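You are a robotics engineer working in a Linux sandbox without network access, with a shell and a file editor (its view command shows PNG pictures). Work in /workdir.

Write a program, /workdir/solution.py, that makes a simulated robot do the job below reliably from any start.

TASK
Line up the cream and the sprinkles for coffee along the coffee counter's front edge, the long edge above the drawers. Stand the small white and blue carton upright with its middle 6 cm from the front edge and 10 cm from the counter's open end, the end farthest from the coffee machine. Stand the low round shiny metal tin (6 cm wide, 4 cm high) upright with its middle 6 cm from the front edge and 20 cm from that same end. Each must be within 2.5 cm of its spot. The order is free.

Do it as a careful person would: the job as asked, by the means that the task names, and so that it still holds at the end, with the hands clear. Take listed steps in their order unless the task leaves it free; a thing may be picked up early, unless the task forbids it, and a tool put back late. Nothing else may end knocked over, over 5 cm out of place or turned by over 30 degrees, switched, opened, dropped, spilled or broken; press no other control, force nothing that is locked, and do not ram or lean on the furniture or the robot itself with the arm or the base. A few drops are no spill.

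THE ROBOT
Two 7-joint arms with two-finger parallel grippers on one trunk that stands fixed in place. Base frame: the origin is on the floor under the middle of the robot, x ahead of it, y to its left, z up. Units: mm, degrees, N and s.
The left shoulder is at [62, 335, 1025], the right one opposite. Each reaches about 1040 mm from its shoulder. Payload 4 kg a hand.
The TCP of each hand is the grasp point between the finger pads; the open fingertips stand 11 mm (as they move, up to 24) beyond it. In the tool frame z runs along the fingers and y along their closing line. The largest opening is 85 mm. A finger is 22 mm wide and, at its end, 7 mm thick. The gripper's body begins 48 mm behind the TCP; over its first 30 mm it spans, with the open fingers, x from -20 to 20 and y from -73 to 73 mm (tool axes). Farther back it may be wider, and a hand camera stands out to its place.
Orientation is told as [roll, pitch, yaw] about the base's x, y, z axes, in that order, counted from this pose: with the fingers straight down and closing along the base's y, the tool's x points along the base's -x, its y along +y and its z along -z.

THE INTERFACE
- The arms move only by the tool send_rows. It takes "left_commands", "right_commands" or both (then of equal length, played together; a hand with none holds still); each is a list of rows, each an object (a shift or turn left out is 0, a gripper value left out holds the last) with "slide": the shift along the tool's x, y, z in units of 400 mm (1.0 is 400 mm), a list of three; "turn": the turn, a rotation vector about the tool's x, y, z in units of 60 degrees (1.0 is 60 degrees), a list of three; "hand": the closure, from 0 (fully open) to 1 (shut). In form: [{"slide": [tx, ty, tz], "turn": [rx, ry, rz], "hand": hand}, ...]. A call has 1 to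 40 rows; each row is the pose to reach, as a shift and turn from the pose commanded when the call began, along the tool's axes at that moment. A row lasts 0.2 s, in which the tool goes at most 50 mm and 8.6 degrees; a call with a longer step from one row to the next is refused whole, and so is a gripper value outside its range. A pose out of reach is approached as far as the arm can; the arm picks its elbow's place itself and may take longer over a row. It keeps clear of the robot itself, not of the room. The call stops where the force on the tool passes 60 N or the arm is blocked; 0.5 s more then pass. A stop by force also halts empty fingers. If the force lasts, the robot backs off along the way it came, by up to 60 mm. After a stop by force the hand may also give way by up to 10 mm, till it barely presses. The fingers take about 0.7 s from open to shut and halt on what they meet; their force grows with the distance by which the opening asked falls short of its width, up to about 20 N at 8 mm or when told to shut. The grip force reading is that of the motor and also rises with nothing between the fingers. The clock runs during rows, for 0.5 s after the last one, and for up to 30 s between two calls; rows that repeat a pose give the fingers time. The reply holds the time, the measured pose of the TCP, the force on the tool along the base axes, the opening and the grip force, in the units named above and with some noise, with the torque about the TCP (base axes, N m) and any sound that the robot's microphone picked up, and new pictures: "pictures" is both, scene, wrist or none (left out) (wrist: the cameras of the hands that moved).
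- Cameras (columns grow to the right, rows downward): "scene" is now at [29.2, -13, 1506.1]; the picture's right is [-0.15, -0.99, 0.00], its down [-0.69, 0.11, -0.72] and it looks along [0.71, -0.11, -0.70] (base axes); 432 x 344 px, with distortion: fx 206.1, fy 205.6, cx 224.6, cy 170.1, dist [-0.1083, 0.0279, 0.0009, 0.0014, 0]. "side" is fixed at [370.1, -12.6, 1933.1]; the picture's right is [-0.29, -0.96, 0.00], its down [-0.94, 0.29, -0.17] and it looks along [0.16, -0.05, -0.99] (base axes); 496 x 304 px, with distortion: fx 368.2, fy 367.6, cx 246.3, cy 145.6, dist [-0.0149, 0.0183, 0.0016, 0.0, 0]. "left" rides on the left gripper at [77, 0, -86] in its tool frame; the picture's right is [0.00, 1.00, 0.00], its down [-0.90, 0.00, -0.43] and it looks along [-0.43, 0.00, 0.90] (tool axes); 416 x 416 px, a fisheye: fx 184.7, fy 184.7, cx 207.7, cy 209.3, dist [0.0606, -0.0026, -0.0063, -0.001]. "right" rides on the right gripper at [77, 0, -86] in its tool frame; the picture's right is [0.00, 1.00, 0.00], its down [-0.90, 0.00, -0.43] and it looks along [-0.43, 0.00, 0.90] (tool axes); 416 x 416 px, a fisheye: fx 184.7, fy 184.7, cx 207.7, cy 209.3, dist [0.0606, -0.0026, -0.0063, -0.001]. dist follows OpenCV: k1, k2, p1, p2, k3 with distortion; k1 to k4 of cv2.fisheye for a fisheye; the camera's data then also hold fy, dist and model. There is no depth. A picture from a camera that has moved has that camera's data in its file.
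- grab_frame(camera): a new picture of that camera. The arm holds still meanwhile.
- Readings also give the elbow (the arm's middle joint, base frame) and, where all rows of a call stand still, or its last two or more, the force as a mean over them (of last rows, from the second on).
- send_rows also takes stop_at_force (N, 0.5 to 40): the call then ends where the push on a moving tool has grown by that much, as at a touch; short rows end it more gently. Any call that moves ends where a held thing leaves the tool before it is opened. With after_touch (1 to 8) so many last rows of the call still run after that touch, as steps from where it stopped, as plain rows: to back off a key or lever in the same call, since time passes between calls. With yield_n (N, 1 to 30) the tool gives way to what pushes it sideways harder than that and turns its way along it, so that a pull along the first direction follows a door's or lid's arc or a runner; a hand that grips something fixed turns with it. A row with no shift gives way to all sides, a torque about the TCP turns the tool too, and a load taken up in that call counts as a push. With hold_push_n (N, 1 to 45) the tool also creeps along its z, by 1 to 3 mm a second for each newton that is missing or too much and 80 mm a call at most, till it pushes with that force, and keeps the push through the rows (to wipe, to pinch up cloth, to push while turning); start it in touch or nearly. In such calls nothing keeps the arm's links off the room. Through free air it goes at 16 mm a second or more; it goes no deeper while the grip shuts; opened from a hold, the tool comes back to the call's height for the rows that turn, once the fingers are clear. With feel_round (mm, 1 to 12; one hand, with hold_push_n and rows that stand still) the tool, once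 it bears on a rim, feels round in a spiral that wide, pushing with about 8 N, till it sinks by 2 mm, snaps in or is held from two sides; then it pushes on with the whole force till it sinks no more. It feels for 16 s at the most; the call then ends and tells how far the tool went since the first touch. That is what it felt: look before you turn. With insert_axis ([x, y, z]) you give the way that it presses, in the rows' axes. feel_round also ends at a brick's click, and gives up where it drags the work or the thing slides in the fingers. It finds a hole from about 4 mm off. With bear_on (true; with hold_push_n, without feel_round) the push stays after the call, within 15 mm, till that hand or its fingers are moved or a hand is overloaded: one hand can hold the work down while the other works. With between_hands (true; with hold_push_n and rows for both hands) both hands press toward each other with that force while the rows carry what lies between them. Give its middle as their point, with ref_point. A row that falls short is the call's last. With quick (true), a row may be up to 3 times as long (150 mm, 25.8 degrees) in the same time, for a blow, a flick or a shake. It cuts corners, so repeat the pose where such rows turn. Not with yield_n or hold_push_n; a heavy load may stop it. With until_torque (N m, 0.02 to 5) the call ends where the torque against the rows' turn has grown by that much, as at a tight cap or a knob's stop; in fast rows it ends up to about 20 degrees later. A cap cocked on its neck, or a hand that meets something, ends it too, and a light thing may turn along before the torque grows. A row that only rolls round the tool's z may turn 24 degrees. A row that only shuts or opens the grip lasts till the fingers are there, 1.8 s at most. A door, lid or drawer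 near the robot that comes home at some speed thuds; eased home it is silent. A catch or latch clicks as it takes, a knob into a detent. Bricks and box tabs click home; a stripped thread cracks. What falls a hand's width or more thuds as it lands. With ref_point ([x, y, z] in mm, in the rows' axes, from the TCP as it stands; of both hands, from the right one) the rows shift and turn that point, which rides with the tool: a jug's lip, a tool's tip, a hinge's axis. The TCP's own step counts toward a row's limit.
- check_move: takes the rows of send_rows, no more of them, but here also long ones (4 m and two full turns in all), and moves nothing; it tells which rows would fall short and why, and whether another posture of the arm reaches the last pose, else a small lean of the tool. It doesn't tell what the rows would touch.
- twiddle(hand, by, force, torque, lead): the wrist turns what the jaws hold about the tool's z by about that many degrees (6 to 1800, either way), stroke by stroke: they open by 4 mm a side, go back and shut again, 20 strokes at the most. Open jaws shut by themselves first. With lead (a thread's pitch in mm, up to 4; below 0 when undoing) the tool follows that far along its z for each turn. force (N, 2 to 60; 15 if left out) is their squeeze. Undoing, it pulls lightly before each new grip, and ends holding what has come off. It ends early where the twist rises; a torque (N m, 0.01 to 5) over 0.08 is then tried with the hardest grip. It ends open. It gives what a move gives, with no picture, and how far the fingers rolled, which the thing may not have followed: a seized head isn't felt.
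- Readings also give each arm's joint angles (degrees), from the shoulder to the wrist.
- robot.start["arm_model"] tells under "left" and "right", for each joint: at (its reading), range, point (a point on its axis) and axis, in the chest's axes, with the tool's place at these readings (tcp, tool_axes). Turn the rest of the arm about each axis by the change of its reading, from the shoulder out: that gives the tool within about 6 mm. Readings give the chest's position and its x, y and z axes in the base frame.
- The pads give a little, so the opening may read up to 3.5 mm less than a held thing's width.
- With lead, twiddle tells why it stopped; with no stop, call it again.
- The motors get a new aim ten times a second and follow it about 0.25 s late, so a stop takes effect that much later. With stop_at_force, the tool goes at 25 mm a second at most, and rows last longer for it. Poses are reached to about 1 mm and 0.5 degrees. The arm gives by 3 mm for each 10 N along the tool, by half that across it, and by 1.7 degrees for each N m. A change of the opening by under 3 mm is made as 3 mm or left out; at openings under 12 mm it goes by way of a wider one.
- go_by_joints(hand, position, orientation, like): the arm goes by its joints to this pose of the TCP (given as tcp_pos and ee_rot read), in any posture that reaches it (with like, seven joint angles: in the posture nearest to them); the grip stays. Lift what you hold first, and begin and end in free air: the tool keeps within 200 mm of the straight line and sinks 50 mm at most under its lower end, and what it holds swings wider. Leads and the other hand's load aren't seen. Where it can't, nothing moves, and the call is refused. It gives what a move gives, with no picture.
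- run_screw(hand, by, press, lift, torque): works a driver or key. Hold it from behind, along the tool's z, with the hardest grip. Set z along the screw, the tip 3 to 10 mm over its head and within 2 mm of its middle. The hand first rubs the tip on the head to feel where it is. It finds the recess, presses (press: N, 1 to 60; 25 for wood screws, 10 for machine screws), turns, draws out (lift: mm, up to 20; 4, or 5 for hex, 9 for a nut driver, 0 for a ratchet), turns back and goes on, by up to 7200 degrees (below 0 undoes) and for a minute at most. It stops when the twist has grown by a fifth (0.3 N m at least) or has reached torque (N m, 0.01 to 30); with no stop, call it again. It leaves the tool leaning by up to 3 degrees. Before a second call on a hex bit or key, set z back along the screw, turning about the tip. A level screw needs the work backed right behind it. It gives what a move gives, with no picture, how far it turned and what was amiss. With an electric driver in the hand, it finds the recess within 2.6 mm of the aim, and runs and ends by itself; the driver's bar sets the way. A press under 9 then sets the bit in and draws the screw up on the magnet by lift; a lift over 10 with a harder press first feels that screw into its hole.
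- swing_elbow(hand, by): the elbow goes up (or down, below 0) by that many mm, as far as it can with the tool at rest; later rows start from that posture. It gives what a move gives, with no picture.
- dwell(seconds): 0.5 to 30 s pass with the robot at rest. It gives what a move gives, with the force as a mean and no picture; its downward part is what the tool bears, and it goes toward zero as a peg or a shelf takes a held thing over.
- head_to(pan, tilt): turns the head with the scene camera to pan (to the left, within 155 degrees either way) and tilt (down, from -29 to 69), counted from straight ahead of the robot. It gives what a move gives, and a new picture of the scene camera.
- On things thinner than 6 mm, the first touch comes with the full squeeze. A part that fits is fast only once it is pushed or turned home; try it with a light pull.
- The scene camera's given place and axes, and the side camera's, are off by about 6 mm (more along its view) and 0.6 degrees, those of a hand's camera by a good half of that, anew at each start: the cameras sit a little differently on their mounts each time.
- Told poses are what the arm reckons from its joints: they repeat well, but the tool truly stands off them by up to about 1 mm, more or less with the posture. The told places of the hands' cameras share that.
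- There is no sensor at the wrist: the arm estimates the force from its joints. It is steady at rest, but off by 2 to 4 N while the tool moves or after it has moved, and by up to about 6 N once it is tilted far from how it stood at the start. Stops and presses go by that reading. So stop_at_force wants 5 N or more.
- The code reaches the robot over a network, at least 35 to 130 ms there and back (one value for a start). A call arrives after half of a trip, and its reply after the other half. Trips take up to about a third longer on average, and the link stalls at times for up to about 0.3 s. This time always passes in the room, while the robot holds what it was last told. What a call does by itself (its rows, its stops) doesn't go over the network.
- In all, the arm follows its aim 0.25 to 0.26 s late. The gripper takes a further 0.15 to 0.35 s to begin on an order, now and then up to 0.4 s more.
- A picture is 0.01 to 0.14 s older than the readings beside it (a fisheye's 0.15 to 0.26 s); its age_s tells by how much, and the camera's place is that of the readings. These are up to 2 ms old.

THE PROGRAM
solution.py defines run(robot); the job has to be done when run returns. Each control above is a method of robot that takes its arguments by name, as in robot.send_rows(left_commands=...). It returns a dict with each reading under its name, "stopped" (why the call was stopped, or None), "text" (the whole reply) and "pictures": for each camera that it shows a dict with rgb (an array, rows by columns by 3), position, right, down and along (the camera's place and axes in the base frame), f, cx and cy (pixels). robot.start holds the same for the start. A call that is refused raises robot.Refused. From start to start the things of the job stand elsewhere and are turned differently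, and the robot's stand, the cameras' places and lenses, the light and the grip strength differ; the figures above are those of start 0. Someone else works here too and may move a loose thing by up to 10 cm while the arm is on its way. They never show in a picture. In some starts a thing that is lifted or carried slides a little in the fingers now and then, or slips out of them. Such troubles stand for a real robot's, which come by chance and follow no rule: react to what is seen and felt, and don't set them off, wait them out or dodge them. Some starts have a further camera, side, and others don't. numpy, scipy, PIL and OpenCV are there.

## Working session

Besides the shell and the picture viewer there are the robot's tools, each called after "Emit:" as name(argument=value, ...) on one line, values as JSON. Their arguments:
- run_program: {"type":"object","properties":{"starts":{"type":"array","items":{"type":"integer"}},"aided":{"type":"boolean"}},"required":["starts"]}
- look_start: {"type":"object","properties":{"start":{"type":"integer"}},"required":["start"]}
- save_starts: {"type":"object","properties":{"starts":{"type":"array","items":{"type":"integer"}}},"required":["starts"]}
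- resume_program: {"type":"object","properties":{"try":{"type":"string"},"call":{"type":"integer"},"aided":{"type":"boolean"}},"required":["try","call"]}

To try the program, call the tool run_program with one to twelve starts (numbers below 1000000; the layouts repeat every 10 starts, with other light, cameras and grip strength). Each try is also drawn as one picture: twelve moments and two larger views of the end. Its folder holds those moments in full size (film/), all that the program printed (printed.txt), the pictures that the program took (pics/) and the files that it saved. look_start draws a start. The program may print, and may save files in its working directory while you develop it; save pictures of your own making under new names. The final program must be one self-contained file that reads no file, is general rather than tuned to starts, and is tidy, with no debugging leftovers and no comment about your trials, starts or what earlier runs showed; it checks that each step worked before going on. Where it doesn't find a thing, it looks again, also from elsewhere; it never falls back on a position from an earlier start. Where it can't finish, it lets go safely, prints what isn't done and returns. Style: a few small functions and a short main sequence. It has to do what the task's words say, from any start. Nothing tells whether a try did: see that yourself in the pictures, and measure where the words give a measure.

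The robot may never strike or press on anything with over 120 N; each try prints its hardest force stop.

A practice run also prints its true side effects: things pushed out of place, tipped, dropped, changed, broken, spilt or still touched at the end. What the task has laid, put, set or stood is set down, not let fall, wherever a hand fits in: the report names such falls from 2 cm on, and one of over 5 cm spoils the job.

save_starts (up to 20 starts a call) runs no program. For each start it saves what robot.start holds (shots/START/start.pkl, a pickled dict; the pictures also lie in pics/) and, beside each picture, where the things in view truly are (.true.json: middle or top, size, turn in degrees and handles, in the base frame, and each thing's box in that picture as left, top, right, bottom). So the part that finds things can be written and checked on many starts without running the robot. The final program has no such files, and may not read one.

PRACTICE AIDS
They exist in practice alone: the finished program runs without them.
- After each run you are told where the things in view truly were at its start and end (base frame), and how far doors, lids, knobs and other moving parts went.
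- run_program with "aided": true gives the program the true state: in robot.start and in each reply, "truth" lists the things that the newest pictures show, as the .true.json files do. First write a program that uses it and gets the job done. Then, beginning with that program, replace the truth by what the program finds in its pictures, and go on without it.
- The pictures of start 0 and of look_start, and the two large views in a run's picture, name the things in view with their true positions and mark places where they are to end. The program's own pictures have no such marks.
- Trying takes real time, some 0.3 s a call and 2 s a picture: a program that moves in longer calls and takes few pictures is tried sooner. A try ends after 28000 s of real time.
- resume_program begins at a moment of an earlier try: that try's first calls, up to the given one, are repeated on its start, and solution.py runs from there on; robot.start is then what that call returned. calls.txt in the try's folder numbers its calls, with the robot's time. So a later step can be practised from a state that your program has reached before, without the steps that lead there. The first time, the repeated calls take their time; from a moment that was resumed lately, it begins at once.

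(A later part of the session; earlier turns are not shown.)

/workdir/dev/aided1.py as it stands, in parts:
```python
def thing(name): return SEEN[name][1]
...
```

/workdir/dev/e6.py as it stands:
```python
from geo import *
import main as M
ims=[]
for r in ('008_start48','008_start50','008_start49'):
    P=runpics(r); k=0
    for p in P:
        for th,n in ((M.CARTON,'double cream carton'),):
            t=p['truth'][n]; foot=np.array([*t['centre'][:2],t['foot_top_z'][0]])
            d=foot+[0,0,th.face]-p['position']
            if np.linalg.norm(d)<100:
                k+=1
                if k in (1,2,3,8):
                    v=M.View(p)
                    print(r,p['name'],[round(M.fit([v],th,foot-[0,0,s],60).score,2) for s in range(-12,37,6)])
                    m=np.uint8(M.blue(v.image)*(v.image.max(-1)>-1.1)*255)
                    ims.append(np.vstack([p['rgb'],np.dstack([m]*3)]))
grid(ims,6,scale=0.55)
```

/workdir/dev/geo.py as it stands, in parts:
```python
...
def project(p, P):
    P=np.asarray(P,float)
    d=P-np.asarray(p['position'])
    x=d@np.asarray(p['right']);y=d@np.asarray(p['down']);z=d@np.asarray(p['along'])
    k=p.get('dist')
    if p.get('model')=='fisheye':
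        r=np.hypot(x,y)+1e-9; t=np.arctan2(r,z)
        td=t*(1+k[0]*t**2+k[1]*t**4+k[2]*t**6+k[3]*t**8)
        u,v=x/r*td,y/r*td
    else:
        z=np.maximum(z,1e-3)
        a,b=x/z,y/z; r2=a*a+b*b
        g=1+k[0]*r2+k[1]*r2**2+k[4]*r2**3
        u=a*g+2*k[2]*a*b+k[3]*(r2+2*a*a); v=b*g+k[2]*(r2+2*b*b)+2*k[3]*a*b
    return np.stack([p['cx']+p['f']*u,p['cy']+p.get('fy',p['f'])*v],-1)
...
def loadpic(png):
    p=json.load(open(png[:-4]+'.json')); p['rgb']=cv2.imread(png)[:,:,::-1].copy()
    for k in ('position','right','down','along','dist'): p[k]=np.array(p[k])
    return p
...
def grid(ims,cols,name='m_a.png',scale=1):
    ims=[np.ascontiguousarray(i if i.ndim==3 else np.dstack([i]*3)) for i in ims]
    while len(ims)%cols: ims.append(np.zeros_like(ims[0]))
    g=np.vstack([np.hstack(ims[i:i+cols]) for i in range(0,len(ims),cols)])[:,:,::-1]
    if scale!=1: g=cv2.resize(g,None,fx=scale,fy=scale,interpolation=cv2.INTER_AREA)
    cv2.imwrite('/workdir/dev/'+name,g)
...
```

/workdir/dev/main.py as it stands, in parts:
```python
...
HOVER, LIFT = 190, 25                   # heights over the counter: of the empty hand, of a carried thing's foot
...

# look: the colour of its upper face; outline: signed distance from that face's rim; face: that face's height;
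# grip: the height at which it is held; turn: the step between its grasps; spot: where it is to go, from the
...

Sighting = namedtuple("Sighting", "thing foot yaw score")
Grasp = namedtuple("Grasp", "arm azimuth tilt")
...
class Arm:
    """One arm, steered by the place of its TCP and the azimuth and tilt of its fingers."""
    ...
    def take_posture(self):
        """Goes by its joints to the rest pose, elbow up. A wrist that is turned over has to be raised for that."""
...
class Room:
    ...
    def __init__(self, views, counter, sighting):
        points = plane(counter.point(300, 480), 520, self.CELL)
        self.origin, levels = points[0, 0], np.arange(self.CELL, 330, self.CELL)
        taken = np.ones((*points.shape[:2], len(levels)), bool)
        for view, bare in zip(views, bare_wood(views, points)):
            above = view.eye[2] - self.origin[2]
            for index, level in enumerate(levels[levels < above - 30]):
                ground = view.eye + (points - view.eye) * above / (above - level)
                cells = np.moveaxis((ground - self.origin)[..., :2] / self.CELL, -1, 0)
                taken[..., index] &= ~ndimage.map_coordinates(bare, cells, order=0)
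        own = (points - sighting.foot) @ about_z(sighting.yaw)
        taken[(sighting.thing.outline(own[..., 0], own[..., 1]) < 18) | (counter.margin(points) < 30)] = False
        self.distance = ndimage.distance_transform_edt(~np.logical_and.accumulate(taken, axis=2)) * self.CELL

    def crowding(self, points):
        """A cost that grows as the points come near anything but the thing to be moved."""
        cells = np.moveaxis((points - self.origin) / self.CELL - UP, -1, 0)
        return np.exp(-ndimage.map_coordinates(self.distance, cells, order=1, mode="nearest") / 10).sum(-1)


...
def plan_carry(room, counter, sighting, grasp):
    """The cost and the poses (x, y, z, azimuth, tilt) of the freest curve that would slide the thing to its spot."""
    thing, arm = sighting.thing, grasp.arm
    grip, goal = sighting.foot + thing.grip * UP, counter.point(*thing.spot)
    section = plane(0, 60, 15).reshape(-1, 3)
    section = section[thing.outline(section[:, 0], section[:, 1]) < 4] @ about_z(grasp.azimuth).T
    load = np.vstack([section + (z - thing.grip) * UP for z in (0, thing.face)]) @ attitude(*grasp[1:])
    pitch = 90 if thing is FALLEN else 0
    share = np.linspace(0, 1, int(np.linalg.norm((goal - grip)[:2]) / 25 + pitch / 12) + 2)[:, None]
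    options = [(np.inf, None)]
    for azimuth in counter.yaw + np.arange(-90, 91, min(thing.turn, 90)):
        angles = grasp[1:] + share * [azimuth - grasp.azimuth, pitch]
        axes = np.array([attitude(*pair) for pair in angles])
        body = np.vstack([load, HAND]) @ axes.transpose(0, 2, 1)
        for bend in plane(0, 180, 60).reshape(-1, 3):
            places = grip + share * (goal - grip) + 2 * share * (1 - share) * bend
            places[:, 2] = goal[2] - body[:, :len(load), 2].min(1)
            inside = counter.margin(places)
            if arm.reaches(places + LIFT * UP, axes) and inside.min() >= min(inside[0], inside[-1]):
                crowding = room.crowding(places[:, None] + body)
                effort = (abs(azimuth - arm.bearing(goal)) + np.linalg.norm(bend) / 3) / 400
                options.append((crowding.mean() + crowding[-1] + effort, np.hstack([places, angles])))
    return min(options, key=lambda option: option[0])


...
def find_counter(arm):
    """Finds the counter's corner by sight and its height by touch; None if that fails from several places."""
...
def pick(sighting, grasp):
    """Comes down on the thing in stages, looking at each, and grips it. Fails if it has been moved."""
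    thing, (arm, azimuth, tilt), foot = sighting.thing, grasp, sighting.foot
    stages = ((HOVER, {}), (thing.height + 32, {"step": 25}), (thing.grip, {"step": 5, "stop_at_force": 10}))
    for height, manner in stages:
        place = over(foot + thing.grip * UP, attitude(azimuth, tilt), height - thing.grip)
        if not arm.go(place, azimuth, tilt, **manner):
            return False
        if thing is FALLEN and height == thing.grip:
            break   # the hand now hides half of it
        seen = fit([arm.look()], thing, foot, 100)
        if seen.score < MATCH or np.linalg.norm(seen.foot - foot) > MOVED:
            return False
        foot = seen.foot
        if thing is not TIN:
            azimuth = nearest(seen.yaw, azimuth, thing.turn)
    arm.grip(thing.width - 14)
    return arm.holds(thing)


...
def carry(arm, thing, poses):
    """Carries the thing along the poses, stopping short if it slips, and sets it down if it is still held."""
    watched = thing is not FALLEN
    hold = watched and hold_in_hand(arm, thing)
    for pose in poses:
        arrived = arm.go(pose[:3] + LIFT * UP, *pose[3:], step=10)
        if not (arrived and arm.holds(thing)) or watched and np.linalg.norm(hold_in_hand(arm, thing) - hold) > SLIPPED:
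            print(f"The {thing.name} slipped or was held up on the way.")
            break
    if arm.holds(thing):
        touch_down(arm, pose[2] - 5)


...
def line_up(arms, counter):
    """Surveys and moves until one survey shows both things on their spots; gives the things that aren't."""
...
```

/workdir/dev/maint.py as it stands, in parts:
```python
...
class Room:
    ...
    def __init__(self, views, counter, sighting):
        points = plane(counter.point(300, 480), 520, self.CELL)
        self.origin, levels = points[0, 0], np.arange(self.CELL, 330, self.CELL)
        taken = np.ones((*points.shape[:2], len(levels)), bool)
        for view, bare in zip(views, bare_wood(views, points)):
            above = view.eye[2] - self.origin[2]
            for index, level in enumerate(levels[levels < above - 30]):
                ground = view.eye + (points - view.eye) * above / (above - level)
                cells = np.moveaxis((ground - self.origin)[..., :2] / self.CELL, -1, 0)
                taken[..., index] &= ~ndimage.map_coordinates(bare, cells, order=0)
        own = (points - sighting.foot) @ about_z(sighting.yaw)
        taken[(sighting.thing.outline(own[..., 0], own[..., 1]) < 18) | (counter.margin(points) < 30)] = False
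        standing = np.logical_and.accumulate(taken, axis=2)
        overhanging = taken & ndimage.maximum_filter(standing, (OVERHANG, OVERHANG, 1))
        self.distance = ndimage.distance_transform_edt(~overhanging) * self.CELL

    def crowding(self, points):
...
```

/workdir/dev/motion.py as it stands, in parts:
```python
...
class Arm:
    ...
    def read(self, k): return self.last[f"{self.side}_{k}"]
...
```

```bash
cd /workdir && ls -ld --time-style=+%H:%M runs/00[789]* runs/01* | awk '{print $6,$7}' | tr '\n' ' '; ls -l --time-style=+%H:%M dev/e6.py dev/e7.py solution.py | awk '{print $6,$7}'; python3 - <<'EOF'
s=open('dev/main.py').read()
s=s.replace('''        self.distance = ndimage.distance_transform_edt(~np.logical_and.accumulate(taken, axis=2)) * self.CELL
''','''        standing = np.logical_and.accumulate(taken, axis=2)
        taken &= ndimage.maximum_filter(standing, (5, 5, 1))    # nothing floats, but things may bulge a little
        self.distance = ndimage.distance_transform_edt(~taken) * self.CELL
''').replace('mode="nearest") / 10)','mode="nearest") / 8)')
open('dev/main.py','w').write(s)
EOF
sed -n 1,70p dev/main.py | grep -n "Thing\|TRIES"
```

```text
01:10 runs/007_start40 01:14 runs/007_start41 01:37 runs/008_start42 01:41 runs/008_start43 01:35 runs/008_start44 01:33 runs/008_start45 01:33 runs/008_start46 01:39 runs/008_start47 01:56 runs/008_start48 01:40 runs/008_start49 01:51 runs/008_start50 01:41 runs/008_start51 02:22 runs/009_start43 04:15 runs/010_start16 04:52 runs/011_start16 05:13 runs/012_start52 05:10 runs/012_start53 05:11 runs/012_start54 05:14 runs/012_start55 05:11 runs/012_start56 05:22 runs/012_start57 05:14 runs/012_start58 05:22 runs/012_start59 05:11 runs/012_start60 05:12 runs/012_start61 05:12 runs/012_start62 05:10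 runs/012_start63 01:57 dev/e6.py
01:58 dev/e7.py
04:16 solution.py
25:TRIES = 10                              # for each thing
63:Thing = namedtuple("Thing", "name look outline width face height grip turn spot")
64:CARTON = Thing("carton", blue, lambda a, b: np.maximum(abs(a), abs(b)) - 28.5, 57, 120, 136, 95, 90, (60, 100))
65:FALLEN = Thing("carton", white_or_blue, lambda a, b: np.maximum(abs(a) - 60, abs(b) - 28.5),
67:TIN = Thing("tin", gold, lambda a, b: np.hypot(a, b) - 31, 62, 42, 42, 27, 15, (60, 200))
```

```bash
cd /workdir && python3 - <<'EOF'
s=open('dev/main.py').read()
old=s[s.index("# look: the colour of its upper face"):s.index("Sighting = namedtuple")]
new='''def rectangle(half_length, half_width):
    return lambda a, b: np.maximum(abs(a) - half_length, abs(b) - half_width)


def circle(radius):
    return lambda a, b: np.hypot(a, b) - radius


# look: the colour of its upper face; outline: the signed distance from that face's rim; face: that face's height;
# grip: the height at which it is held; turn: the step between its grasps; stride: how far it is carried between
# two checks; spot: where it is to go, from the front edge and from the open end.
Thing = namedtuple("Thing", "name look outline width face height grip turn stride spot")
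CARTON = Thing("carton", blue, rectangle(28.5, 28.5), width=57, face=120, height=136, grip=95, turn=90, stride=25,
               spot=(60, 100))
TIN = Thing("tin", gold, circle(31), width=62, face=42, height=42, grip=27, turn=10, stride=40, spot=(60, 200))
# A carton that has fallen over is first stood up, well away from the edges.
FALLEN = Thing("carton", white_or_blue, rectangle(60, 28.5), width=57, face=57, height=57, grip=30, turn=180,
               stride=25, spot=(150, 120))

'''
s=s.replace(old,new)
s=s.replace("[:2]) / 25 + pitch","[:2]) / thing.stride + pitch").replace("TRIES = 10 ","TRIES = 15 ")
s=s.replace('''    stages = ((HOVER, {}), (thing.height + 32, {"step": 25}), (thing.grip, {"step": 5, "stop_at_force": 10}))
    for height, manner in stages:
''','''    gently = {"step": 5, "stop_at_force": 10}
    for height, manner in ((HOVER, {}), (thing.height + 32, gently), (thing.grip, gently)):
''')
s=s.replace("The {thing.name} slipped or was held up on the way.","The {thing.name} slipped or was held up; it is set down and taken anew.")
open('dev/main.py','w').write(s)
EOF
awk 'length>120{print FILENAME": "FNR}' dev/main.py; wc -l dev/main.py; python3 -m pyflakes dev/main.py 2>&1 | head; sed -n '/^def touch_down/,$p' dev/main.py
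```

```text
536 dev/main.py
python3.13: No module named pyflakes
def touch_down(arm, lowest):
    """Lowers the hand gently until it bears, or down to that height. A stop counts once it repeats."""
    for _ in range(4):
        height = arm.place[2]
        arm.go([*arm.place[:2], lowest], step=5, stop_at_force=6)
        if arm.place[2] < lowest + 10 or arm.place[2] > height - 2:
            break
    return arm.place[2] > lowest + 2


def find_counter(arm):
    """Finds the counter's corner by sight and its height by touch; None if that fails from several places."""
    for centre in ((420, -200), (420, -300), (500, -150)):
        views = []
        for offset in ((-40, -65), (-40, 65), (40, 65), (40, -65)):
            arm.go([*np.add(centre, offset), 1190], 0, 0)
            views.append(arm.look())
        counter, bare, score = outline_counter(views, np.add(centre, (60, 0)))
        if score > 0.6 and arm.go(bare + HOVER * UP) and arm.go(bare + 40 * UP, step=25):
            touched = touch_down(arm, bare[2] - 15)
            level = arm.place[2] - FINGERTIP
            arm.go(bare + HOVER * UP)
            if touched and abs(level - bare[2]) < 18:
                return Counter(np.array([*counter.corner[:2], level]), counter.yaw)
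    return None


def survey(arms, counter, shift):
    """Views of the counter from both hands; the shift moves all the viewpoints along the front edge."""
    views = []
    for arm in arms:
        for from_front, from_end, tilt in SURVEY[arm.side]:
            arm.go(counter.point(from_front, from_end + shift, 250), counter.yaw, tilt)
            views.append(arm.look())
        arm.rest()
    return views


def point_to_cap(views, sighting):
    """The lying carton's sighting with its yaw toward the end from which the cap sticks out."""
    def cap(yaw):
        patch = plane([68, 0, FALLEN.grip + 5], 4, 2) * [1, 2, 1] @ about_z(yaw).T + sighting.foot
        return sum(evidence([view], white_or_blue, patch).mean() for view in views)
    return sighting._replace(yaw=max(sighting.yaw, sighting.yaw + 180, key=cap))


def pick(sighting, grasp):
    """Comes down on the thing in stages, looking at each, and grips it. Fails if it has been moved."""
    thing, (arm, azimuth, tilt), foot = sighting.thing, grasp, sighting.foot
    gently = {"step": 5, "stop_at_force": 10}
    for height, manner in ((HOVER, {}), (thing.height + 32, gently), (thing.grip, gently)):
        place = over(foot + thing.grip * UP, attitude(azimuth, tilt), height - thing.grip)
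        if not arm.go(place, azimuth, tilt, **manner):
            return False
        if thing is FALLEN and height == thing.grip:
            break   # the hand now hides half of it
        seen = fit([arm.look()], thing, foot, 100)
        if seen.score < MATCH or np.linalg.norm(seen.foot - foot) > MOVED:
            return False
        foot = seen.foot
        if thing is not TIN:
            azimuth = nearest(seen.yaw, azimuth, thing.turn)
    arm.grip(thing.width - 14)
    return arm.holds(thing)


def hold_in_hand(arm, thing):
    """Where the held thing's foot is, from the TCP: ahead, across and up."""
    view = arm.look()
    fits = [fit([view], thing, arm.place - (thing.grip + sag) * UP, 60) for sag in range(-12, 37, 3)]
    return (max(fits, key=lambda seen: seen.score).foot - arm.place) @ about_z(arm.azimuth)


def carry(arm, thing, poses):
    """Carries the thing along the poses, stopping short if it slips, and sets it down if it is still held."""
    watched = thing is not FALLEN
    hold = watched and hold_in_hand(arm, thing)
    for pose in poses:
        arrived = arm.go(pose[:3] + LIFT * UP, *pose[3:], step=10)
        if not (arrived and arm.holds(thing)) or watched and np.linalg.norm(hold_in_hand(arm, thing) - hold) > SLIPPED:
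            print(f"The {thing.name} slipped or was held up; it is set down and taken anew.")
            break
    if arm.holds(thing):
        touch_down(arm, pose[2] - 5)


def let_go(arm, counter):
    """Opens the hand and withdraws it the way it came in."""
    arm.grip(OPENING)
    rise = counter.corner[2] + HOVER - arm.place[2]
    if rise > 0:
        arm.go(over(arm.place, arm.axes, rise), step=20)
    arm.rest()


def move(arms, counter, views, sighting):
    """One try at bringing the thing to its spot."""
    if sighting.thing is FALLEN:
        sighting = point_to_cap(views, sighting)
    planned = plan(arms, Room(views, counter, sighting), counter, sighting)
    if planned is None:
        print(f"The {sighting.thing.name} is out of reach.")
        return
    grasp, poses = planned
    try:
        if pick(sighting, grasp):
            poses[0, :2] = grasp.arm.place[:2]
            carry(grasp.arm, sighting.thing, poses)
    except grasp.arm.robot.Refused as refusal:
        print(f"A move was refused: {refusal}")
        if grasp.arm.holds(sighting.thing):
            touch_down(grasp.arm, poses[0, 2] - 5)
    let_go(grasp.arm, counter)


def on_spot(sighting, counter):
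    return (sighting is not None and sighting.thing is not FALLEN
            and np.linalg.norm(sighting.foot - counter.point(*sighting.thing.spot)) < ON_SPOT)


def line_up(arms, counter):
    """Surveys and moves until one survey shows both things on their spots; gives the things that aren't."""
    tries, shift = {CARTON: 0, TIN: 0}, 0
    while True:
        views = survey(arms, counter, shift)
        found = {thing: find(views, thing, counter) for thing in tries}
        undone = [thing for thing in tries if not on_spot(found[thing], counter)]
        thing = next((thing for thing in undone if tries[thing] < TRIES), None)
        if thing is None:
            return undone
        tries[thing] += 1
        shift = 0 if found[thing] else 45 * (-1) ** tries[thing]
        if found[thing]:
            move(arms, counter, views, found[thing])


def run(robot):
    left, right = arms = Arm(robot, "left"), Arm(robot, "right")
    undone = [CARTON, TIN]
    try:
        for arm in arms:
            arm.take_posture()
        counter = find_counter(right)
        right.rest()
        if counter is None:
            print("The counter's corner was not found.")
        else:
            undone = line_up(arms, counter)
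    except robot.Refused as refusal:
        print(f"A move was refused: {refusal}")
    for thing in undone:
        print(f"Not done: the {thing.name} was not seen standing on its spot.")
    if not undone:
        print("Done: the carton and the tin stand on their spots.")
```

```bash
cd /workdir && python3 - <<'EOF'
s=open('dev/main.py').read()
s=s.replace("The {thing.name} slipped or was held up; it is set down and taken anew.","The {thing.name} slipped or was held up on the way.")
s=s.replace('''    left, right = arms = Arm(robot, "left"), Arm(robot, "right")
    undone = [CARTON, TIN]
''','''    left, right = Arm(robot, "left"), Arm(robot, "right")
    undone = [CARTON, TIN]
''').replace('''        for arm in arms:
            arm.take_posture()
        counter = find_counter(right)''','''        left.take_posture()
        right.take_posture()
        counter = find_counter(right)''').replace("undone = line_up(arms, counter)","undone = line_up((left, right), counter)")
open('dev/main.py','w').write(s)
EOF
cp dev/main.py solution.py && cd /tmp && python3 -c "
import sys; sys.path.insert(0,'/workdir'); import solution; print('ok')"; grep -n "open(\|truth\|start " /workdir/solution.py
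```

```text
ok
140:        start = np.array([*self.place, self.azimuth, self.tilt])
```

Emit:
run_program(starts=[100,101,102,103,104,105,106,107,108,109,117,119])

```text
start 100: the program ran to its end; ended at 298 s after 204 calls; force stops 0; side effects: none; picture: runs/013_start100/film.png
truly, at the start (base frame, mm): double cream carton middle [626.0, -12.0, 986.0], turned -17.0 degrees; coffee counter top [550.0, -100.0, 920.0], turned 0.0 degrees; sprinkles tin middle [800.0, 150.0, 941.0], turned 0.0 degrees; coffee cup middle [609.0, 181.0, 970.0], turned 60.0 degrees; round tray middle [565.0, 190.0, 930.0], turned 0.0 degrees; coffee cup middle [597.0, 256.0, 970.0], turned 20.0 degrees; lid middle [626.0, -12.0, 1051.0], turned -17.0 degrees; coffee machine long key middle [676.0, 433.0, 1182.0], slid to -0.0 (shut 0.0, open 3.0)
truly, at the end (base frame, mm): double cream carton middle [458.0, -257.0, 986.0], turned -89.0 degrees; coffee counter top [550.0, -100.0, 920.0], turned 0.0 degrees; sprinkles tin middle [457.0, -158.0, 941.0], turned -121.0 degrees; lid middle [458.0, -257.0, 1051.0], turned -89.0 degrees; coffee machine long key middle [676.0, 433.0, 1182.0], slid to -0.0 (shut 0.0, open 3.0); coffee cup middle [597.0, 256.0, 970.0], turned 20.0 degrees; coffee cup middle [609.0, 181.0, 970.0], turned 60.0 degrees; round tray middle [565.0, 190.0, 930.0], turned 0.0 degrees; coffee machine middle [823.0, 475.0, 1085.0], turned -90.0 degrees; cocktail shaker cap middle [865.0, 240.0, 1122.0], turned 0.0 degrees
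truly, parts that move: coffee machine long key slides from 0 (shut) to 3 (open) mm: -0 at the start, -0 to -0 on the way, -0 at the end; coffee machine espresso key slides from 0 (shut) to 3 (open) mm: -0 at the start, -0 to -0 on the way, -0 at the end; cup unit top drawer slides from 0 (shut) to 450 (open) mm: 0 at the start, 0 to 0 on the way, 0 at the end
Done: the carton and the tin stand on their spots.

start 101: the program ran to its end; ended at 295 s after 190 calls; force stops 0; side effects: none; picture: runs/013_start101/film.png
truly, at the start (base frame, mm): double cream carton middle [687.0, -58.0, 986.0], turned 32.0 degrees; coffee counter top [600.0, -50.0, 920.0], turned 0.0 degrees; sprinkles tin middle [850.0, 200.0, 941.0], turned 0.0 degrees; coffee cup middle [659.0, 231.0, 970.0], turned 60.0 degrees; round tray middle [615.0, 240.0, 930.0], turned 0.0 degrees; coffee cup middle [647.0, 306.0, 970.0], turned 20.0 degrees; lid middle [687.0, -58.0, 1051.0], turned 32.0 degrees; coffee machine long key middle [726.0, 483.0, 1182.0], slid to -0.0 (shut 0.0, open 3.0)
truly, at the end (base frame, mm): double cream carton middle [511.0, -207.0, 986.0], turned 0.0 degrees; coffee counter top [600.0, -50.0, 920.0], turned 0.0 degrees; sprinkles tin middle [513.0, -107.0, 941.0], turned -123.0 degrees; lid middle [511.0, -207.0, 1051.0], turned 0.0 degrees; coffee cup middle [647.0, 306.0, 970.0], turned 20.0 degrees; coffee machine long key middle [726.0, 483.0, 1182.0], slid to -0.0 (shut 0.0, open 3.0); coffee cup middle [659.0, 231.0, 970.0], turned 60.0 degrees; round tray middle [615.0, 240.0, 930.0], turned 0.0 degrees
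truly, parts that move: coffee machine long key slides from 0 (shut) to 3 (open) mm: -0 at the start, -0 to -0 on the way, -0 at the end; coffee machine espresso key slides from 0 (shut) to 3 (open) mm: -0 at the start, -0 to -0 on the way, -0 at the end; cup unit top drawer slides from 0 (shut) to 450 (open) mm: 0 at the start, 0 to 0 on the way, 0 at the end
Done: the carton and the tin stand on their spots.

start 102: the program ran to its end; ended at 394 s after 270 calls; force stops 0; side effects: none; picture: runs/013_start102/film.png
truly, at the start (base frame, mm): double cream carton middle [629.0, 61.0, 986.0], turned 85.0 degrees; coffee counter top [500.0, 0.0, 920.0], turned 0.0 degrees; sprinkles tin middle [750.0, 250.0, 941.0], turned 0.0 degrees; lid middle [629.0, 61.0, 1051.0], turned 85.0 degrees; coffee cup middle [559.0, 281.0, 970.0], turned 60.0 degrees; coffee cup middle [547.0, 356.0, 970.0], turned 20.0 degrees; round tray middle [515.0, 290.0, 930.0], turned 0.0 degrees; tissue wad middle [799.0, -86.0, 1005.0]; tissue box middle [805.0, -100.0, 952.0], turned 2.0 degrees
truly, at the end (base frame, mm): double cream carton middle [412.0, -153.0, 986.0], turned -1.0 degrees; coffee counter top [500.0, 0.0, 920.0], turned 0.0 degrees; sprinkles tin middle [411.0, -54.0, 941.0], turned -126.0 degrees; coffee cup middle [547.0, 356.0, 970.0], turned 20.0 degrees; lid middle [412.0, -153.0, 1051.0], turned -1.0 degrees; coffee cup middle [559.0, 281.0, 970.0], turned 60.0 degrees; coffee machine long key middle [626.0, 533.0, 1182.0], slid to -0.0 (shut 0.0, open 3.0); round tray middle [515.0, 290.0, 930.0], turned 0.0 degrees; coffee machine espresso key middle [626.0, 610.0, 1182.0], slid to -0.0 (shut 0.0, open 3.0); coffee machine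 power key middle [626.0, 660.0, 1220.0], slid to -0.0 (shut 0.0, open 3.0); cocktail shaker cap middle [815.0, 340.0, 1122.0], turned 0.0 degrees; cocktail shaker middle [815.0, 340.0, 1026.0], turned 0.0 degrees; coffee machine middle [773.0, 575.0, 1085.0], turned -90.0 degrees
truly, parts that move: coffee machine long key slides from 0 (shut) to 3 (open) mm: -0 at the start, -0 to -0 on the way, -0 at the end; coffee machine espresso key slides from 0 (shut) to 3 (open) mm: -0 at the start, -0 to -0 on the way, -0 at the end; coffee machine power key slides from 0 (shut) to 3 (open) mm: -0 at the start, -0 to -0 on the way, -0 at the end; cup unit top drawer slides from 0 (shut) to 450 (open) mm: 0 at the start, 0 to 0 on the way, 0 at the end
The carton slipped or was held up on the way.
Done: the carton and the tin stand on their spots.

start 103: the program ran to its end; ended at 298 s after 193 calls; force stops 0; side effects: none; picture: runs/013_start103/film.png
truly, at the start (base frame, mm): double cream carton middle [618.0, -89.0, 986.0], turned 120.0 degrees; coffee counter top [550.0, -100.0, 920.0], turned 0.0 degrees; sprinkles tin middle [800.0, 150.0, 941.0], turned 0.0 degrees; lid middle [618.0, -89.0, 1051.0], turned 120.0 degrees; coffee cup middle [609.0, 181.0, 970.0], turned 60.0 degrees; round tray middle [565.0, 190.0, 930.0], turned 0.0 degrees; coffee cup middle [597.0, 256.0, 970.0], turned 20.0 degrees
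truly, at the end (base frame, mm): double cream carton middle [463.0, -263.0, 986.0], turned 89.0 degrees; coffee counter top [550.0, -100.0, 920.0], turned 0.0 degrees; sprinkles tin middle [464.0, -165.0, 941.0], turned -112.0 degrees; lid middle [463.0, -263.0, 1051.0], turned 89.0 degrees; coffee machine long key middle [676.0, 433.0, 1182.0], slid to -0.0 (shut 0.0, open 3.0); coffee cup middle [597.0, 256.0, 970.0], turned 20.0 degrees; coffee machine espresso key middle [676.0, 510.0, 1182.0], slid to -0.0 (shut 0.0, open 3.0); coffee cup middle [609.0, 181.0, 970.0], turned 60.0 degrees; round tray middle [565.0, 190.0, 930.0], turned 0.0 degrees; coffee machine power key middle [676.0, 560.0, 1220.0], slid to -0.0 (shut 0.0, open 3.0); coffee machine middle [823.0, 475.0, 1085.0], turned -90.0 degrees
truly, parts that move: coffee machine long key slides from 0 (shut) to 3 (open) mm: -0 at the start, -0 to -0 on the way, -0 at the end; coffee machine espresso key slides from 0 (shut) to 3 (open) mm: -0 at the start, -0 to -0 on the way, -0 at the end; coffee machine power key slides from 0 (shut) to 3 (open) mm: -0 at the start, -0 to -0 on the way, -0 at the end; cup unit top drawer slides from 0 (shut) to 450 (open) mm: 0 at the start, 0 to 0 on the way, 0 at the end
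Done: the carton and the tin stand on their spots.

start 104: the program ran to its end; ended at 295 s after 186 calls; force stops 0; side effects: none; picture: runs/013_start104/film.png
truly, at the start (base frame, mm): double cream carton middle [675.0, -70.0, 986.0], turned -175.0 degrees; coffee counter top [600.0, -50.0, 920.0], turned 0.0 degrees; sprinkles tin middle [850.0, 200.0, 941.0], turned 0.0 degrees; lid middle [675.0, -70.0, 1051.0], turned -176.0 degrees; coffee cup middle [659.0, 231.0, 970.0], turned 60.0 degrees; round tray middle [615.0, 240.0, 930.0], turned 0.0 degrees; coffee cup middle [647.0, 306.0, 970.0], turned 20.0 degrees
truly, at the end (base frame, mm): double cream carton middle [507.0, -216.0, 986.0], turned -89.0 degrees; coffee counter top [600.0, -50.0, 920.0], turned 0.0 degrees; sprinkles tin middle [507.0, -111.0, 941.0], turned -129.0 degrees; lid middle [507.0, -216.0, 1051.0], turned -89.0 degrees; coffee cup middle [647.0, 306.0, 970.0], turned 20.0 degrees; coffee cup middle [659.0, 231.0, 970.0], turned 60.0 degrees; round tray middle [615.0, 240.0, 930.0], turned 0.0 degrees
truly, parts that move: coffee machine long key slides from 0 (shut) to 3 (open) mm: -0 at the start, -0 to -0 on the way, -0 at the end; coffee machine espresso key slides from 0 (shut) to 3 (open) mm: -0 at the start, -0 to -0 on the way, -0 at the end; coffee machine power key slides from 0 (shut) to 3 (open) mm: -0 at the start, -0 to -0 on the way, -0 at the end; cup unit top drawer slides from 0 (shut) to 450 (open) mm: 0 at the start, 0 to 0 on the way, 0 at the end
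Done: the carton and the tin stand on their spots.

start 105: the program ran to its end; ended at 770 s after 541 calls; force stops 0; side effects: none; picture: runs/013_start105/film.png
truly, at the start (base frame, mm): double cream carton middle [644.0, -82.0, 986.0], turned 177.0 degrees; coffee counter top [550.0, -50.0, 920.0], turned 0.0 degrees; sprinkles tin middle [800.0, 200.0, 941.0], turned 0.0 degrees; coffee cup middle [609.0, 231.0, 970.0], turned 60.0 degrees; round tray middle [565.0, 240.0, 930.0], turned 0.0 degrees; coffee cup middle [597.0, 306.0, 970.0], turned 20.0 degrees; lid middle [644.0, -82.0, 1051.0], turned 177.0 degrees; coffee machine long key middle [676.0, 483.0, 1182.0], slid to -0.0 (shut 0.0, open 3.0); cup unit top drawer middle [639.0, -40.0, 761.0], slid to 0.0 (shut 0.0, open 450.0)
truly, at the end (base frame, mm): double cream carton middle [467.0, -208.0, 986.0], turned 180.0 degrees; coffee counter top [550.0, -50.0, 920.0], turned 0.0 degrees; sprinkles tin middle [469.0, -109.0, 941.0], turned -95.0 degrees; lid middle [467.0, -208.0, 1051.0], turned 180.0 degrees; coffee cup middle [597.0, 306.0, 970.0], turned 20.0 degrees; coffee cup middle [609.0, 231.0, 970.0], turned 60.0 degrees; round tray middle [565.0, 240.0, 930.0], turned 0.0 degrees; cocktail shaker cap middle [865.0, 290.0, 1122.0], turned 0.0 degrees
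truly, parts that move: coffee machine long key slides from 0 (shut) to 3 (open) mm: -0 at the start, -0 to -0 on the way, -0 at the end; cup unit top drawer slides from 0 (shut) to 450 (open) mm: 0 at the start, 0 to 0 on the way, 0 at the end; coffee machine espresso key slides from 0 (shut) to 3 (open) mm: -0 at the start, -0 to -0 on the way, -0 at the end; coffee machine power key slides from 0 (shut) to 3 (open) mm: -0 at the start, -0 to -0 on the way, -0 at the end; cup unit middle drawer slides from 0 (shut) to 450 (open) mm: 0 at the start, 0 to 0 on the way, 0 at the end
The carton slipped or was held up on the way.
The tin slipped or was held up on the way.
The tin slipped or was held up on the way.
The tin slipped or was held up on the way.
The tin slipped or was held up on the way.
The tin slipped or was held up on the way.
The tin slipped or was held up on the way.
The tin slipped or was held up on the way.
Done: the carton and the tin stand on their spots.

start 106: the program ran to its end; ended at 327 s after 200 calls; force stops 0; side effects: none; picture: runs/013_start106/film.png
truly, at the start (base frame, mm): double cream carton middle [731.0, -42.0, 986.0], turned -116.0 degrees; coffee counter top [600.0, -50.0, 920.0], turned 0.0 degrees; sprinkles tin middle [850.0, 200.0, 941.0], turned 0.0 degrees; lid middle [731.0, -42.0, 1051.0], turned -117.0 degrees; coffee cup middle [659.0, 231.0, 970.0], turned 60.0 degrees; round tray middle [615.0, 240.0, 930.0], turned 0.0 degrees; coffee cup middle [647.0, 306.0, 970.0], turned 20.0 degrees
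truly, at the end (base frame, mm): double cream carton middle [510.0, -214.0, 986.0], turned -180.0 degrees; coffee counter top [600.0, -50.0, 920.0], turned 0.0 degrees; sprinkles tin middle [512.0, -113.0, 941.0], turned -105.0 degrees; lid middle [510.0, -214.0, 1051.0], turned -180.0 degrees; coffee cup middle [647.0, 306.0, 970.0], turned 20.0 degrees; coffee machine long key middle [726.0, 483.0, 1182.0], slid to -0.0 (shut 0.0, open 3.0); coffee cup middle [659.0, 231.0, 970.0], turned 60.0 degrees; round tray middle [615.0, 240.0, 930.0], turned 0.0 degrees
truly, parts that move: coffee machine long key slides from 0 (shut) to 3 (open) mm: -0 at the start, -0 to -0 on the way, -0 at the end; coffee machine espresso key slides from 0 (shut) to 3 (open) mm: -0 at the start, -0 to -0 on the way, -0 at the end; coffee machine power key slides from 0 (shut) to 3 (open) mm: -0 at the start, -0 to -0 on the way, -0 at the end; cup unit top drawer slides from 0 (shut) to 450 (open) mm: 0 at the start, 0 to 0 on the way, 0 at the end
Done: the carton and the tin stand on their spots.

start 107: the program ran to its end; ended at 347 s after 240 calls; force stops 0; side effects: none; picture: runs/013_start107/film.png
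truly, at the start (base frame, mm): double cream carton middle [691.0, -34.0, 986.0], turned 91.0 degrees; coffee counter top [600.0, -100.0, 920.0], turned 0.0 degrees; sprinkles tin middle [850.0, 150.0, 941.0], turned 0.0 degrees; coffee cup middle [659.0, 181.0, 970.0], turned 60.0 degrees; round tray middle [615.0, 190.0, 930.0], turned 0.0 degrees; coffee cup middle [647.0, 256.0, 970.0], turned 20.0 degrees; lid middle [691.0, -34.0, 1051.0], turned 91.0 degrees; coffee machine long key middle [726.0, 433.0, 1182.0], slid to -0.0 (shut 0.0, open 3.0)
truly, at the end (base frame, mm): double cream carton middle [510.0, -252.0, 986.0], turned 88.0 degrees; coffee counter top [600.0, -100.0, 920.0], turned 0.0 degrees; sprinkles tin middle [511.0, -154.0, 941.0], turned -137.0 degrees; lid middle [510.0, -252.0, 1051.0], turned 88.0 degrees; coffee machine long key middle [726.0, 433.0, 1182.0], slid to -0.0 (shut 0.0, open 3.0); coffee cup middle [647.0, 256.0, 970.0], turned 20.0 degrees; coffee machine espresso key middle [726.0, 510.0, 1182.0], slid to -0.0 (shut 0.0, open 3.0); coffee cup middle [659.0, 181.0, 970.0], turned 60.0 degrees; round tray middle [615.0, 190.0, 930.0], turned 0.0 degrees; coffee machine power key middle [726.0, 560.0, 1220.0], slid to -0.0 (shut 0.0, open 3.0)
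truly, parts that move: coffee machine long key slides from 0 (shut) to 3 (open) mm: -0 at the start, -0 to -0 on the way, -0 at the end; coffee machine espresso key slides from 0 (shut) to 3 (open) mm: -0 at the start, -0 to -0 on the way, -0 at the end; coffee machine power key slides from 0 (shut) to 3 (open) mm: -0 at the start, -0 to -0 on the way, -0 at the end; cup unit top drawer slides from 0 (shut) to 450 (open) mm: 0 at the start, 0 to 0 on the way, 0 at the end
The tin slipped or was held up on the way.
Done: the carton and the tin stand on their spots.

start 108: the program ran to its end; ended at 267 s after 193 calls; force stops 0; side effects: none; picture: runs/013_start108/film.png
truly, at the start (base frame, mm): double cream carton middle [593.0, -52.0, 986.0], turned -82.0 degrees; coffee counter top [500.0, -100.0, 920.0], turned 0.0 degrees; sprinkles tin middle [750.0, 150.0, 941.0], turned 0.0 degrees; coffee cup middle [559.0, 181.0, 970.0], turned 60.0 degrees; lid middle [593.0, -52.0, 1051.0], turned -82.0 degrees; round tray middle [515.0, 190.0, 930.0], turned 0.0 degrees; coffee cup middle [547.0, 256.0, 970.0], turned 20.0 degrees; coffee machine long key middle [626.0, 433.0, 1182.0], slid to -0.0 (shut 0.0, open 3.0); cocktail shaker cap middle [815.0, 240.0, 1122.0], turned 0.0 degrees; cocktail shaker middle [815.0, 240.0, 1026.0], turned 0.0 degrees; tissue wad middle [799.0, -186.0, 1005.0]; cup unit top drawer middle [589.0, -90.0, 761.0], slid to 0.0 (shut 0.0, open 450.0); daisy bunch middle [869.0, 36.0, 1142.0], turned 0.0 degrees; tissue box middle [805.0, -200.0, 952.0], turned 2.0 degrees
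truly, at the end (base frame, mm): double cream carton middle [410.0, -263.0, 986.0], turned -90.0 degrees; coffee counter top [500.0, -100.0, 920.0], turned 0.0 degrees; sprinkles tin middle [411.0, -158.0, 941.0], turned -100.0 degrees; lid middle [410.0, -263.0, 1051.0], turned -90.0 degrees; coffee machine long key middle [626.0, 433.0, 1182.0], slid to -0.0 (shut 0.0, open 3.0); coffee cup middle [547.0, 256.0, 970.0], turned 20.0 degrees; coffee machine espresso key middle [626.0, 510.0, 1182.0], slid to -0.0 (shut 0.0, open 3.0); coffee cup middle [559.0, 181.0, 970.0], turned 60.0 degrees; coffee machine power key middle [626.0, 560.0, 1220.0], slid to -0.0 (shut 0.0, open 3.0); round tray middle [515.0, 190.0, 930.0], turned 0.0 degrees; coffee machine middle [773.0, 475.0, 1085.0], turned -90.0 degrees; cocktail shaker cap middle [815.0, 240.0, 1122.0], turned 0.0 degrees; bean hopper middle [815.0, 475.0, 1273.0], turned -90.0 degrees; hopper lid middle [815.0, 475.0, 1307.0], turned -90.0 degrees; cocktail shaker middle [815.0, 240.0, 1026.0], turned 0.0 degrees; tissue wad middle [799.0, -186.0, 1005.0]
truly, parts that move: coffee machine long key slides from 0 (shut) to 3 (open) mm: -0 at the start, -0 to -0 on the way, -0 at the end; cup unit top drawer slides from 0 (shut) to 450 (open) mm: 0 at the start, 0 to 0 on the way, 0 at the end; coffee machine espresso key slides from 0 (shut) to 3 (open) mm: -0 at the start, -0 to -0 on the way, -0 at the end; coffee machine power key slides from 0 (shut) to 3 (open) mm: -0 at the start, -0 to -0 on the way, -0 at the end
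Done: the carton and the tin stand on their spots.

start 109: the program ran to its end; ended at 321 s after 199 calls; force stops 0; side effects: none; picture: runs/013_start109/film.png
truly, at the start (base frame, mm): double cream carton middle [620.0, 64.0, 986.0], turned 121.0 degrees; coffee counter top [550.0, 0.0, 920.0], turned 0.0 degrees; sprinkles tin middle [800.0, 250.0, 941.0], turned 0.0 degrees; lid middle [620.0, 64.0, 1051.0], turned 121.0 degrees; coffee cup middle [609.0, 281.0, 970.0], turned 60.0 degrees; round tray middle [565.0, 290.0, 930.0], turned 0.0 degrees; coffee cup middle [597.0, 356.0, 970.0], turned 20.0 degrees; tissue wad middle [849.0, -86.0, 1005.0]; coffee machine long key middle [676.0, 533.0, 1182.0], slid to -0.0 (shut 0.0, open 3.0); cup unit top drawer middle [639.0, 10.0, 761.0], slid to 0.0 (shut 0.0, open 450.0); tissue box middle [855.0, -100.0, 952.0], turned 2.0 degrees
truly, at the end (base frame, mm): double cream carton middle [460.0, -166.0, 986.0], turned 90.0 degrees; coffee counter top [550.0, 0.0, 920.0], turned 0.0 degrees; sprinkles tin middle [462.0, -63.0, 941.0], turned -120.0 degrees; lid middle [460.0, -166.0, 1051.0], turned 90.0 degrees; coffee cup middle [597.0, 356.0, 970.0], turned 20.0 degrees; coffee cup middle [609.0, 281.0, 970.0], turned 60.0 degrees; round tray middle [565.0, 290.0, 930.0], turned 0.0 degrees; coffee machine long key middle [676.0, 533.0, 1182.0], slid to -0.0 (shut 0.0, open 3.0); coffee machine espresso key middle [676.0, 610.0, 1182.0], slid to -0.0 (shut 0.0, open 3.0); coffee machine power key middle [676.0, 660.0, 1220.0], slid to -0.0 (shut 0.0, open 3.0); cocktail shaker cap middle [865.0, 340.0, 1122.0], turned 0.0 degrees
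truly, parts that move: coffee machine long key slides from 0 (shut) to 3 (open) mm: -0 at the start, -0 to -0 on the way, -0 at the end; cup unit top drawer slides from 0 (shut) to 450 (open) mm: 0 at the start, 0 to 0 on the way, 0 at the end; coffee machine espresso key slides from 0 (shut) to 3 (open) mm: -0 at the start, -0 to -0 on the way, -0 at the end; coffee machine power key slides from 0 (shut) to 3 (open) mm: -0 at the start, -0 to -0 on the way, -0 at the end
Done: the carton and the tin stand on their spots.

start 117: the program ran to its end; ended at 504 s after 354 calls; force stops 0; side effects: none; picture: runs/013_start117/film.png
truly, at the start (base frame, mm): double cream carton middle [691.0, -34.0, 986.0], turned 91.0 degrees; coffee counter top [600.0, -100.0, 920.0], turned 0.0 degrees; sprinkles tin middle [850.0, 150.0, 941.0], turned 0.0 degrees; coffee cup middle [647.0, 256.0, 970.0], turned 20.0 degrees; coffee cup middle [659.0, 181.0, 970.0], turned 60.0 degrees; round tray middle [615.0, 190.0, 930.0], turned 0.0 degrees; lid middle [691.0, -34.0, 1051.0], turned 91.0 degrees; coffee machine long key middle [726.0, 433.0, 1182.0], slid to -0.0 (shut 0.0, open 3.0)
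truly, at the end (base frame, mm): double cream carton middle [515.0, -259.0, 986.0], turned 90.0 degrees; coffee counter top [600.0, -100.0, 920.0], turned 0.0 degrees; sprinkles tin middle [513.0, -160.0, 941.0], turned -114.0 degrees; lid middle [515.0, -259.0, 1051.0], turned 90.0 degrees; coffee machine long key middle [726.0, 433.0, 1182.0], slid to -0.0 (shut 0.0, open 3.0); coffee cup middle [647.0, 256.0, 970.0], turned 20.0 degrees; coffee cup middle [659.0, 181.0, 970.0], turned 60.0 degrees; round tray middle [615.0, 190.0, 930.0], turned 0.0 degrees
truly, parts that move: coffee machine long key slides from 0 (shut) to 3 (open) mm: -0 at the start, -0 to -0 on the way, -0 at the end; coffee machine power key slides from 0 (shut) to 3 (open) mm: -0 at the start, -0 to -0 on the way, -0 at the end; cup unit top drawer slides from 0 (shut) to 450 (open) mm: 0 at the start, 0 to 0 on the way, 0 at the end
The carton slipped or was held up on the way.
The carton slipped or was held up on the way.
The carton slipped or was held up on the way.
The carton slipped or was held up on the way.
Done: the carton and the tin stand on their spots.

start 119: the program ran to its end; ended at 345 s after 226 calls; force stops 0; side effects: none; picture: runs/013_start119/film.png
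truly, at the start (base frame, mm): double cream carton middle [620.0, 64.0, 986.0], turned 121.0 degrees; coffee counter top [550.0, 0.0, 920.0], turned 0.0 degrees; sprinkles tin middle [800.0, 250.0, 941.0], turned 0.0 degrees; lid middle [620.0, 64.0, 1051.0], turned 121.0 degrees; coffee cup middle [609.0, 281.0, 970.0], turned 60.0 degrees; round tray middle [565.0, 290.0, 930.0], turned 0.0 degrees; coffee cup middle [597.0, 356.0, 970.0], turned 20.0 degrees; coffee machine long key middle [676.0, 533.0, 1182.0], slid to -0.0 (shut 0.0, open 3.0)
truly, at the end (base frame, mm): double cream carton middle [464.0, -164.0, 986.0], turned 90.0 degrees; coffee counter top [550.0, 0.0, 920.0], turned 0.0 degrees; sprinkles tin middle [462.0, -60.0, 941.0], turned -106.0 degrees; lid middle [464.0, -164.0, 1051.0], turned 90.0 degrees; coffee cup middle [597.0, 356.0, 970.0], turned 20.0 degrees; coffee cup middle [609.0, 281.0, 970.0], turned 60.0 degrees; round tray middle [565.0, 290.0, 930.0], turned 0.0 degrees; cocktail shaker cap middle [865.0, 340.0, 1122.0], turned 0.0 degrees
truly, parts that move: coffee machine long key slides from 0 (shut) to 3 (open) mm: -0 at the start, -0 to -0 on the way, -0 at the end; cup unit top drawer slides from 0 (shut) to 450 (open) mm: 0 at the start, 0 to 0 on the way, 0 at the end
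Done: the carton and the tin stand on their spots.
```

```bash
cd /workdir && python3 - <<'EOF'
import numpy as np
R={100:((550,-100),(458,-257),(457,-158)),101:((600,-50),(511,-207),(513,-107)),102:((500,0),(412,-153),(411,-54)),103:((550,-100),(463,-263),(464,-165)),
104:((600,-50),(507,-216),(507,-111)),105:((550,-50),(467,-208),(469,-109)),106:((600,-50),(510,-214),(512,-113)),107:((600,-100),(510,-252),(511,-154)),
108:((500,-100),(410,-263),(411,-158)),109:((550,0),(460,-166),(462,-63)),117:((600,-100),(515,-259),(513,-160)),119:((550,0),(464,-164),(462,-60))}
print({k:(round(np.hypot(*(np.array(c)-t-[-90,-160])),1).item(),round(np.hypot(*(np.array(n)-t-[-90,-60])),1).item()) for k,(t,c,n) in R.items()})
EOF
cd dev && python3 - <<'EOF'
from geo import *
fs=sorted(glob.glob('/workdir/runs/013_start105/pics/*.png'))[4:]
P=[(f.split('/')[-1][:-4],loadpic(f)) for f in fs if '000' not in f.split('/')[-1]]
low=[i for i,(n,p) in enumerate(P) if p['position'][2]<1100]
ends=[i for i in low if i+1 not in low and i-1 in low]
ims=[]
for row in (-1,0):
    for i in ends[:8]:
        n,p=P[i+row]; im=p['rgb'][130:400,73:343].copy(); cv2.putText(im,n,(3,18),0,0.7,(255,255,0),2); ims.append(im)
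grid(ims,len(ends[:8]),scale=0.6); print(len(ends))
EOF
```

```text
{100: (3.6, 3.6), 101: (3.2, 4.2), 102: (7.3, 6.1), 103: (4.2, 6.4), 104: (6.7, 3.2), 105: (7.3, 9.1), 106: (4.0, 3.6), 107: (8.0, 6.1), 108: (3.0, 2.2), 109: (6.0, 3.6), 117: (5.1, 3.0), 119: (5.7, 2.0)}
8
```

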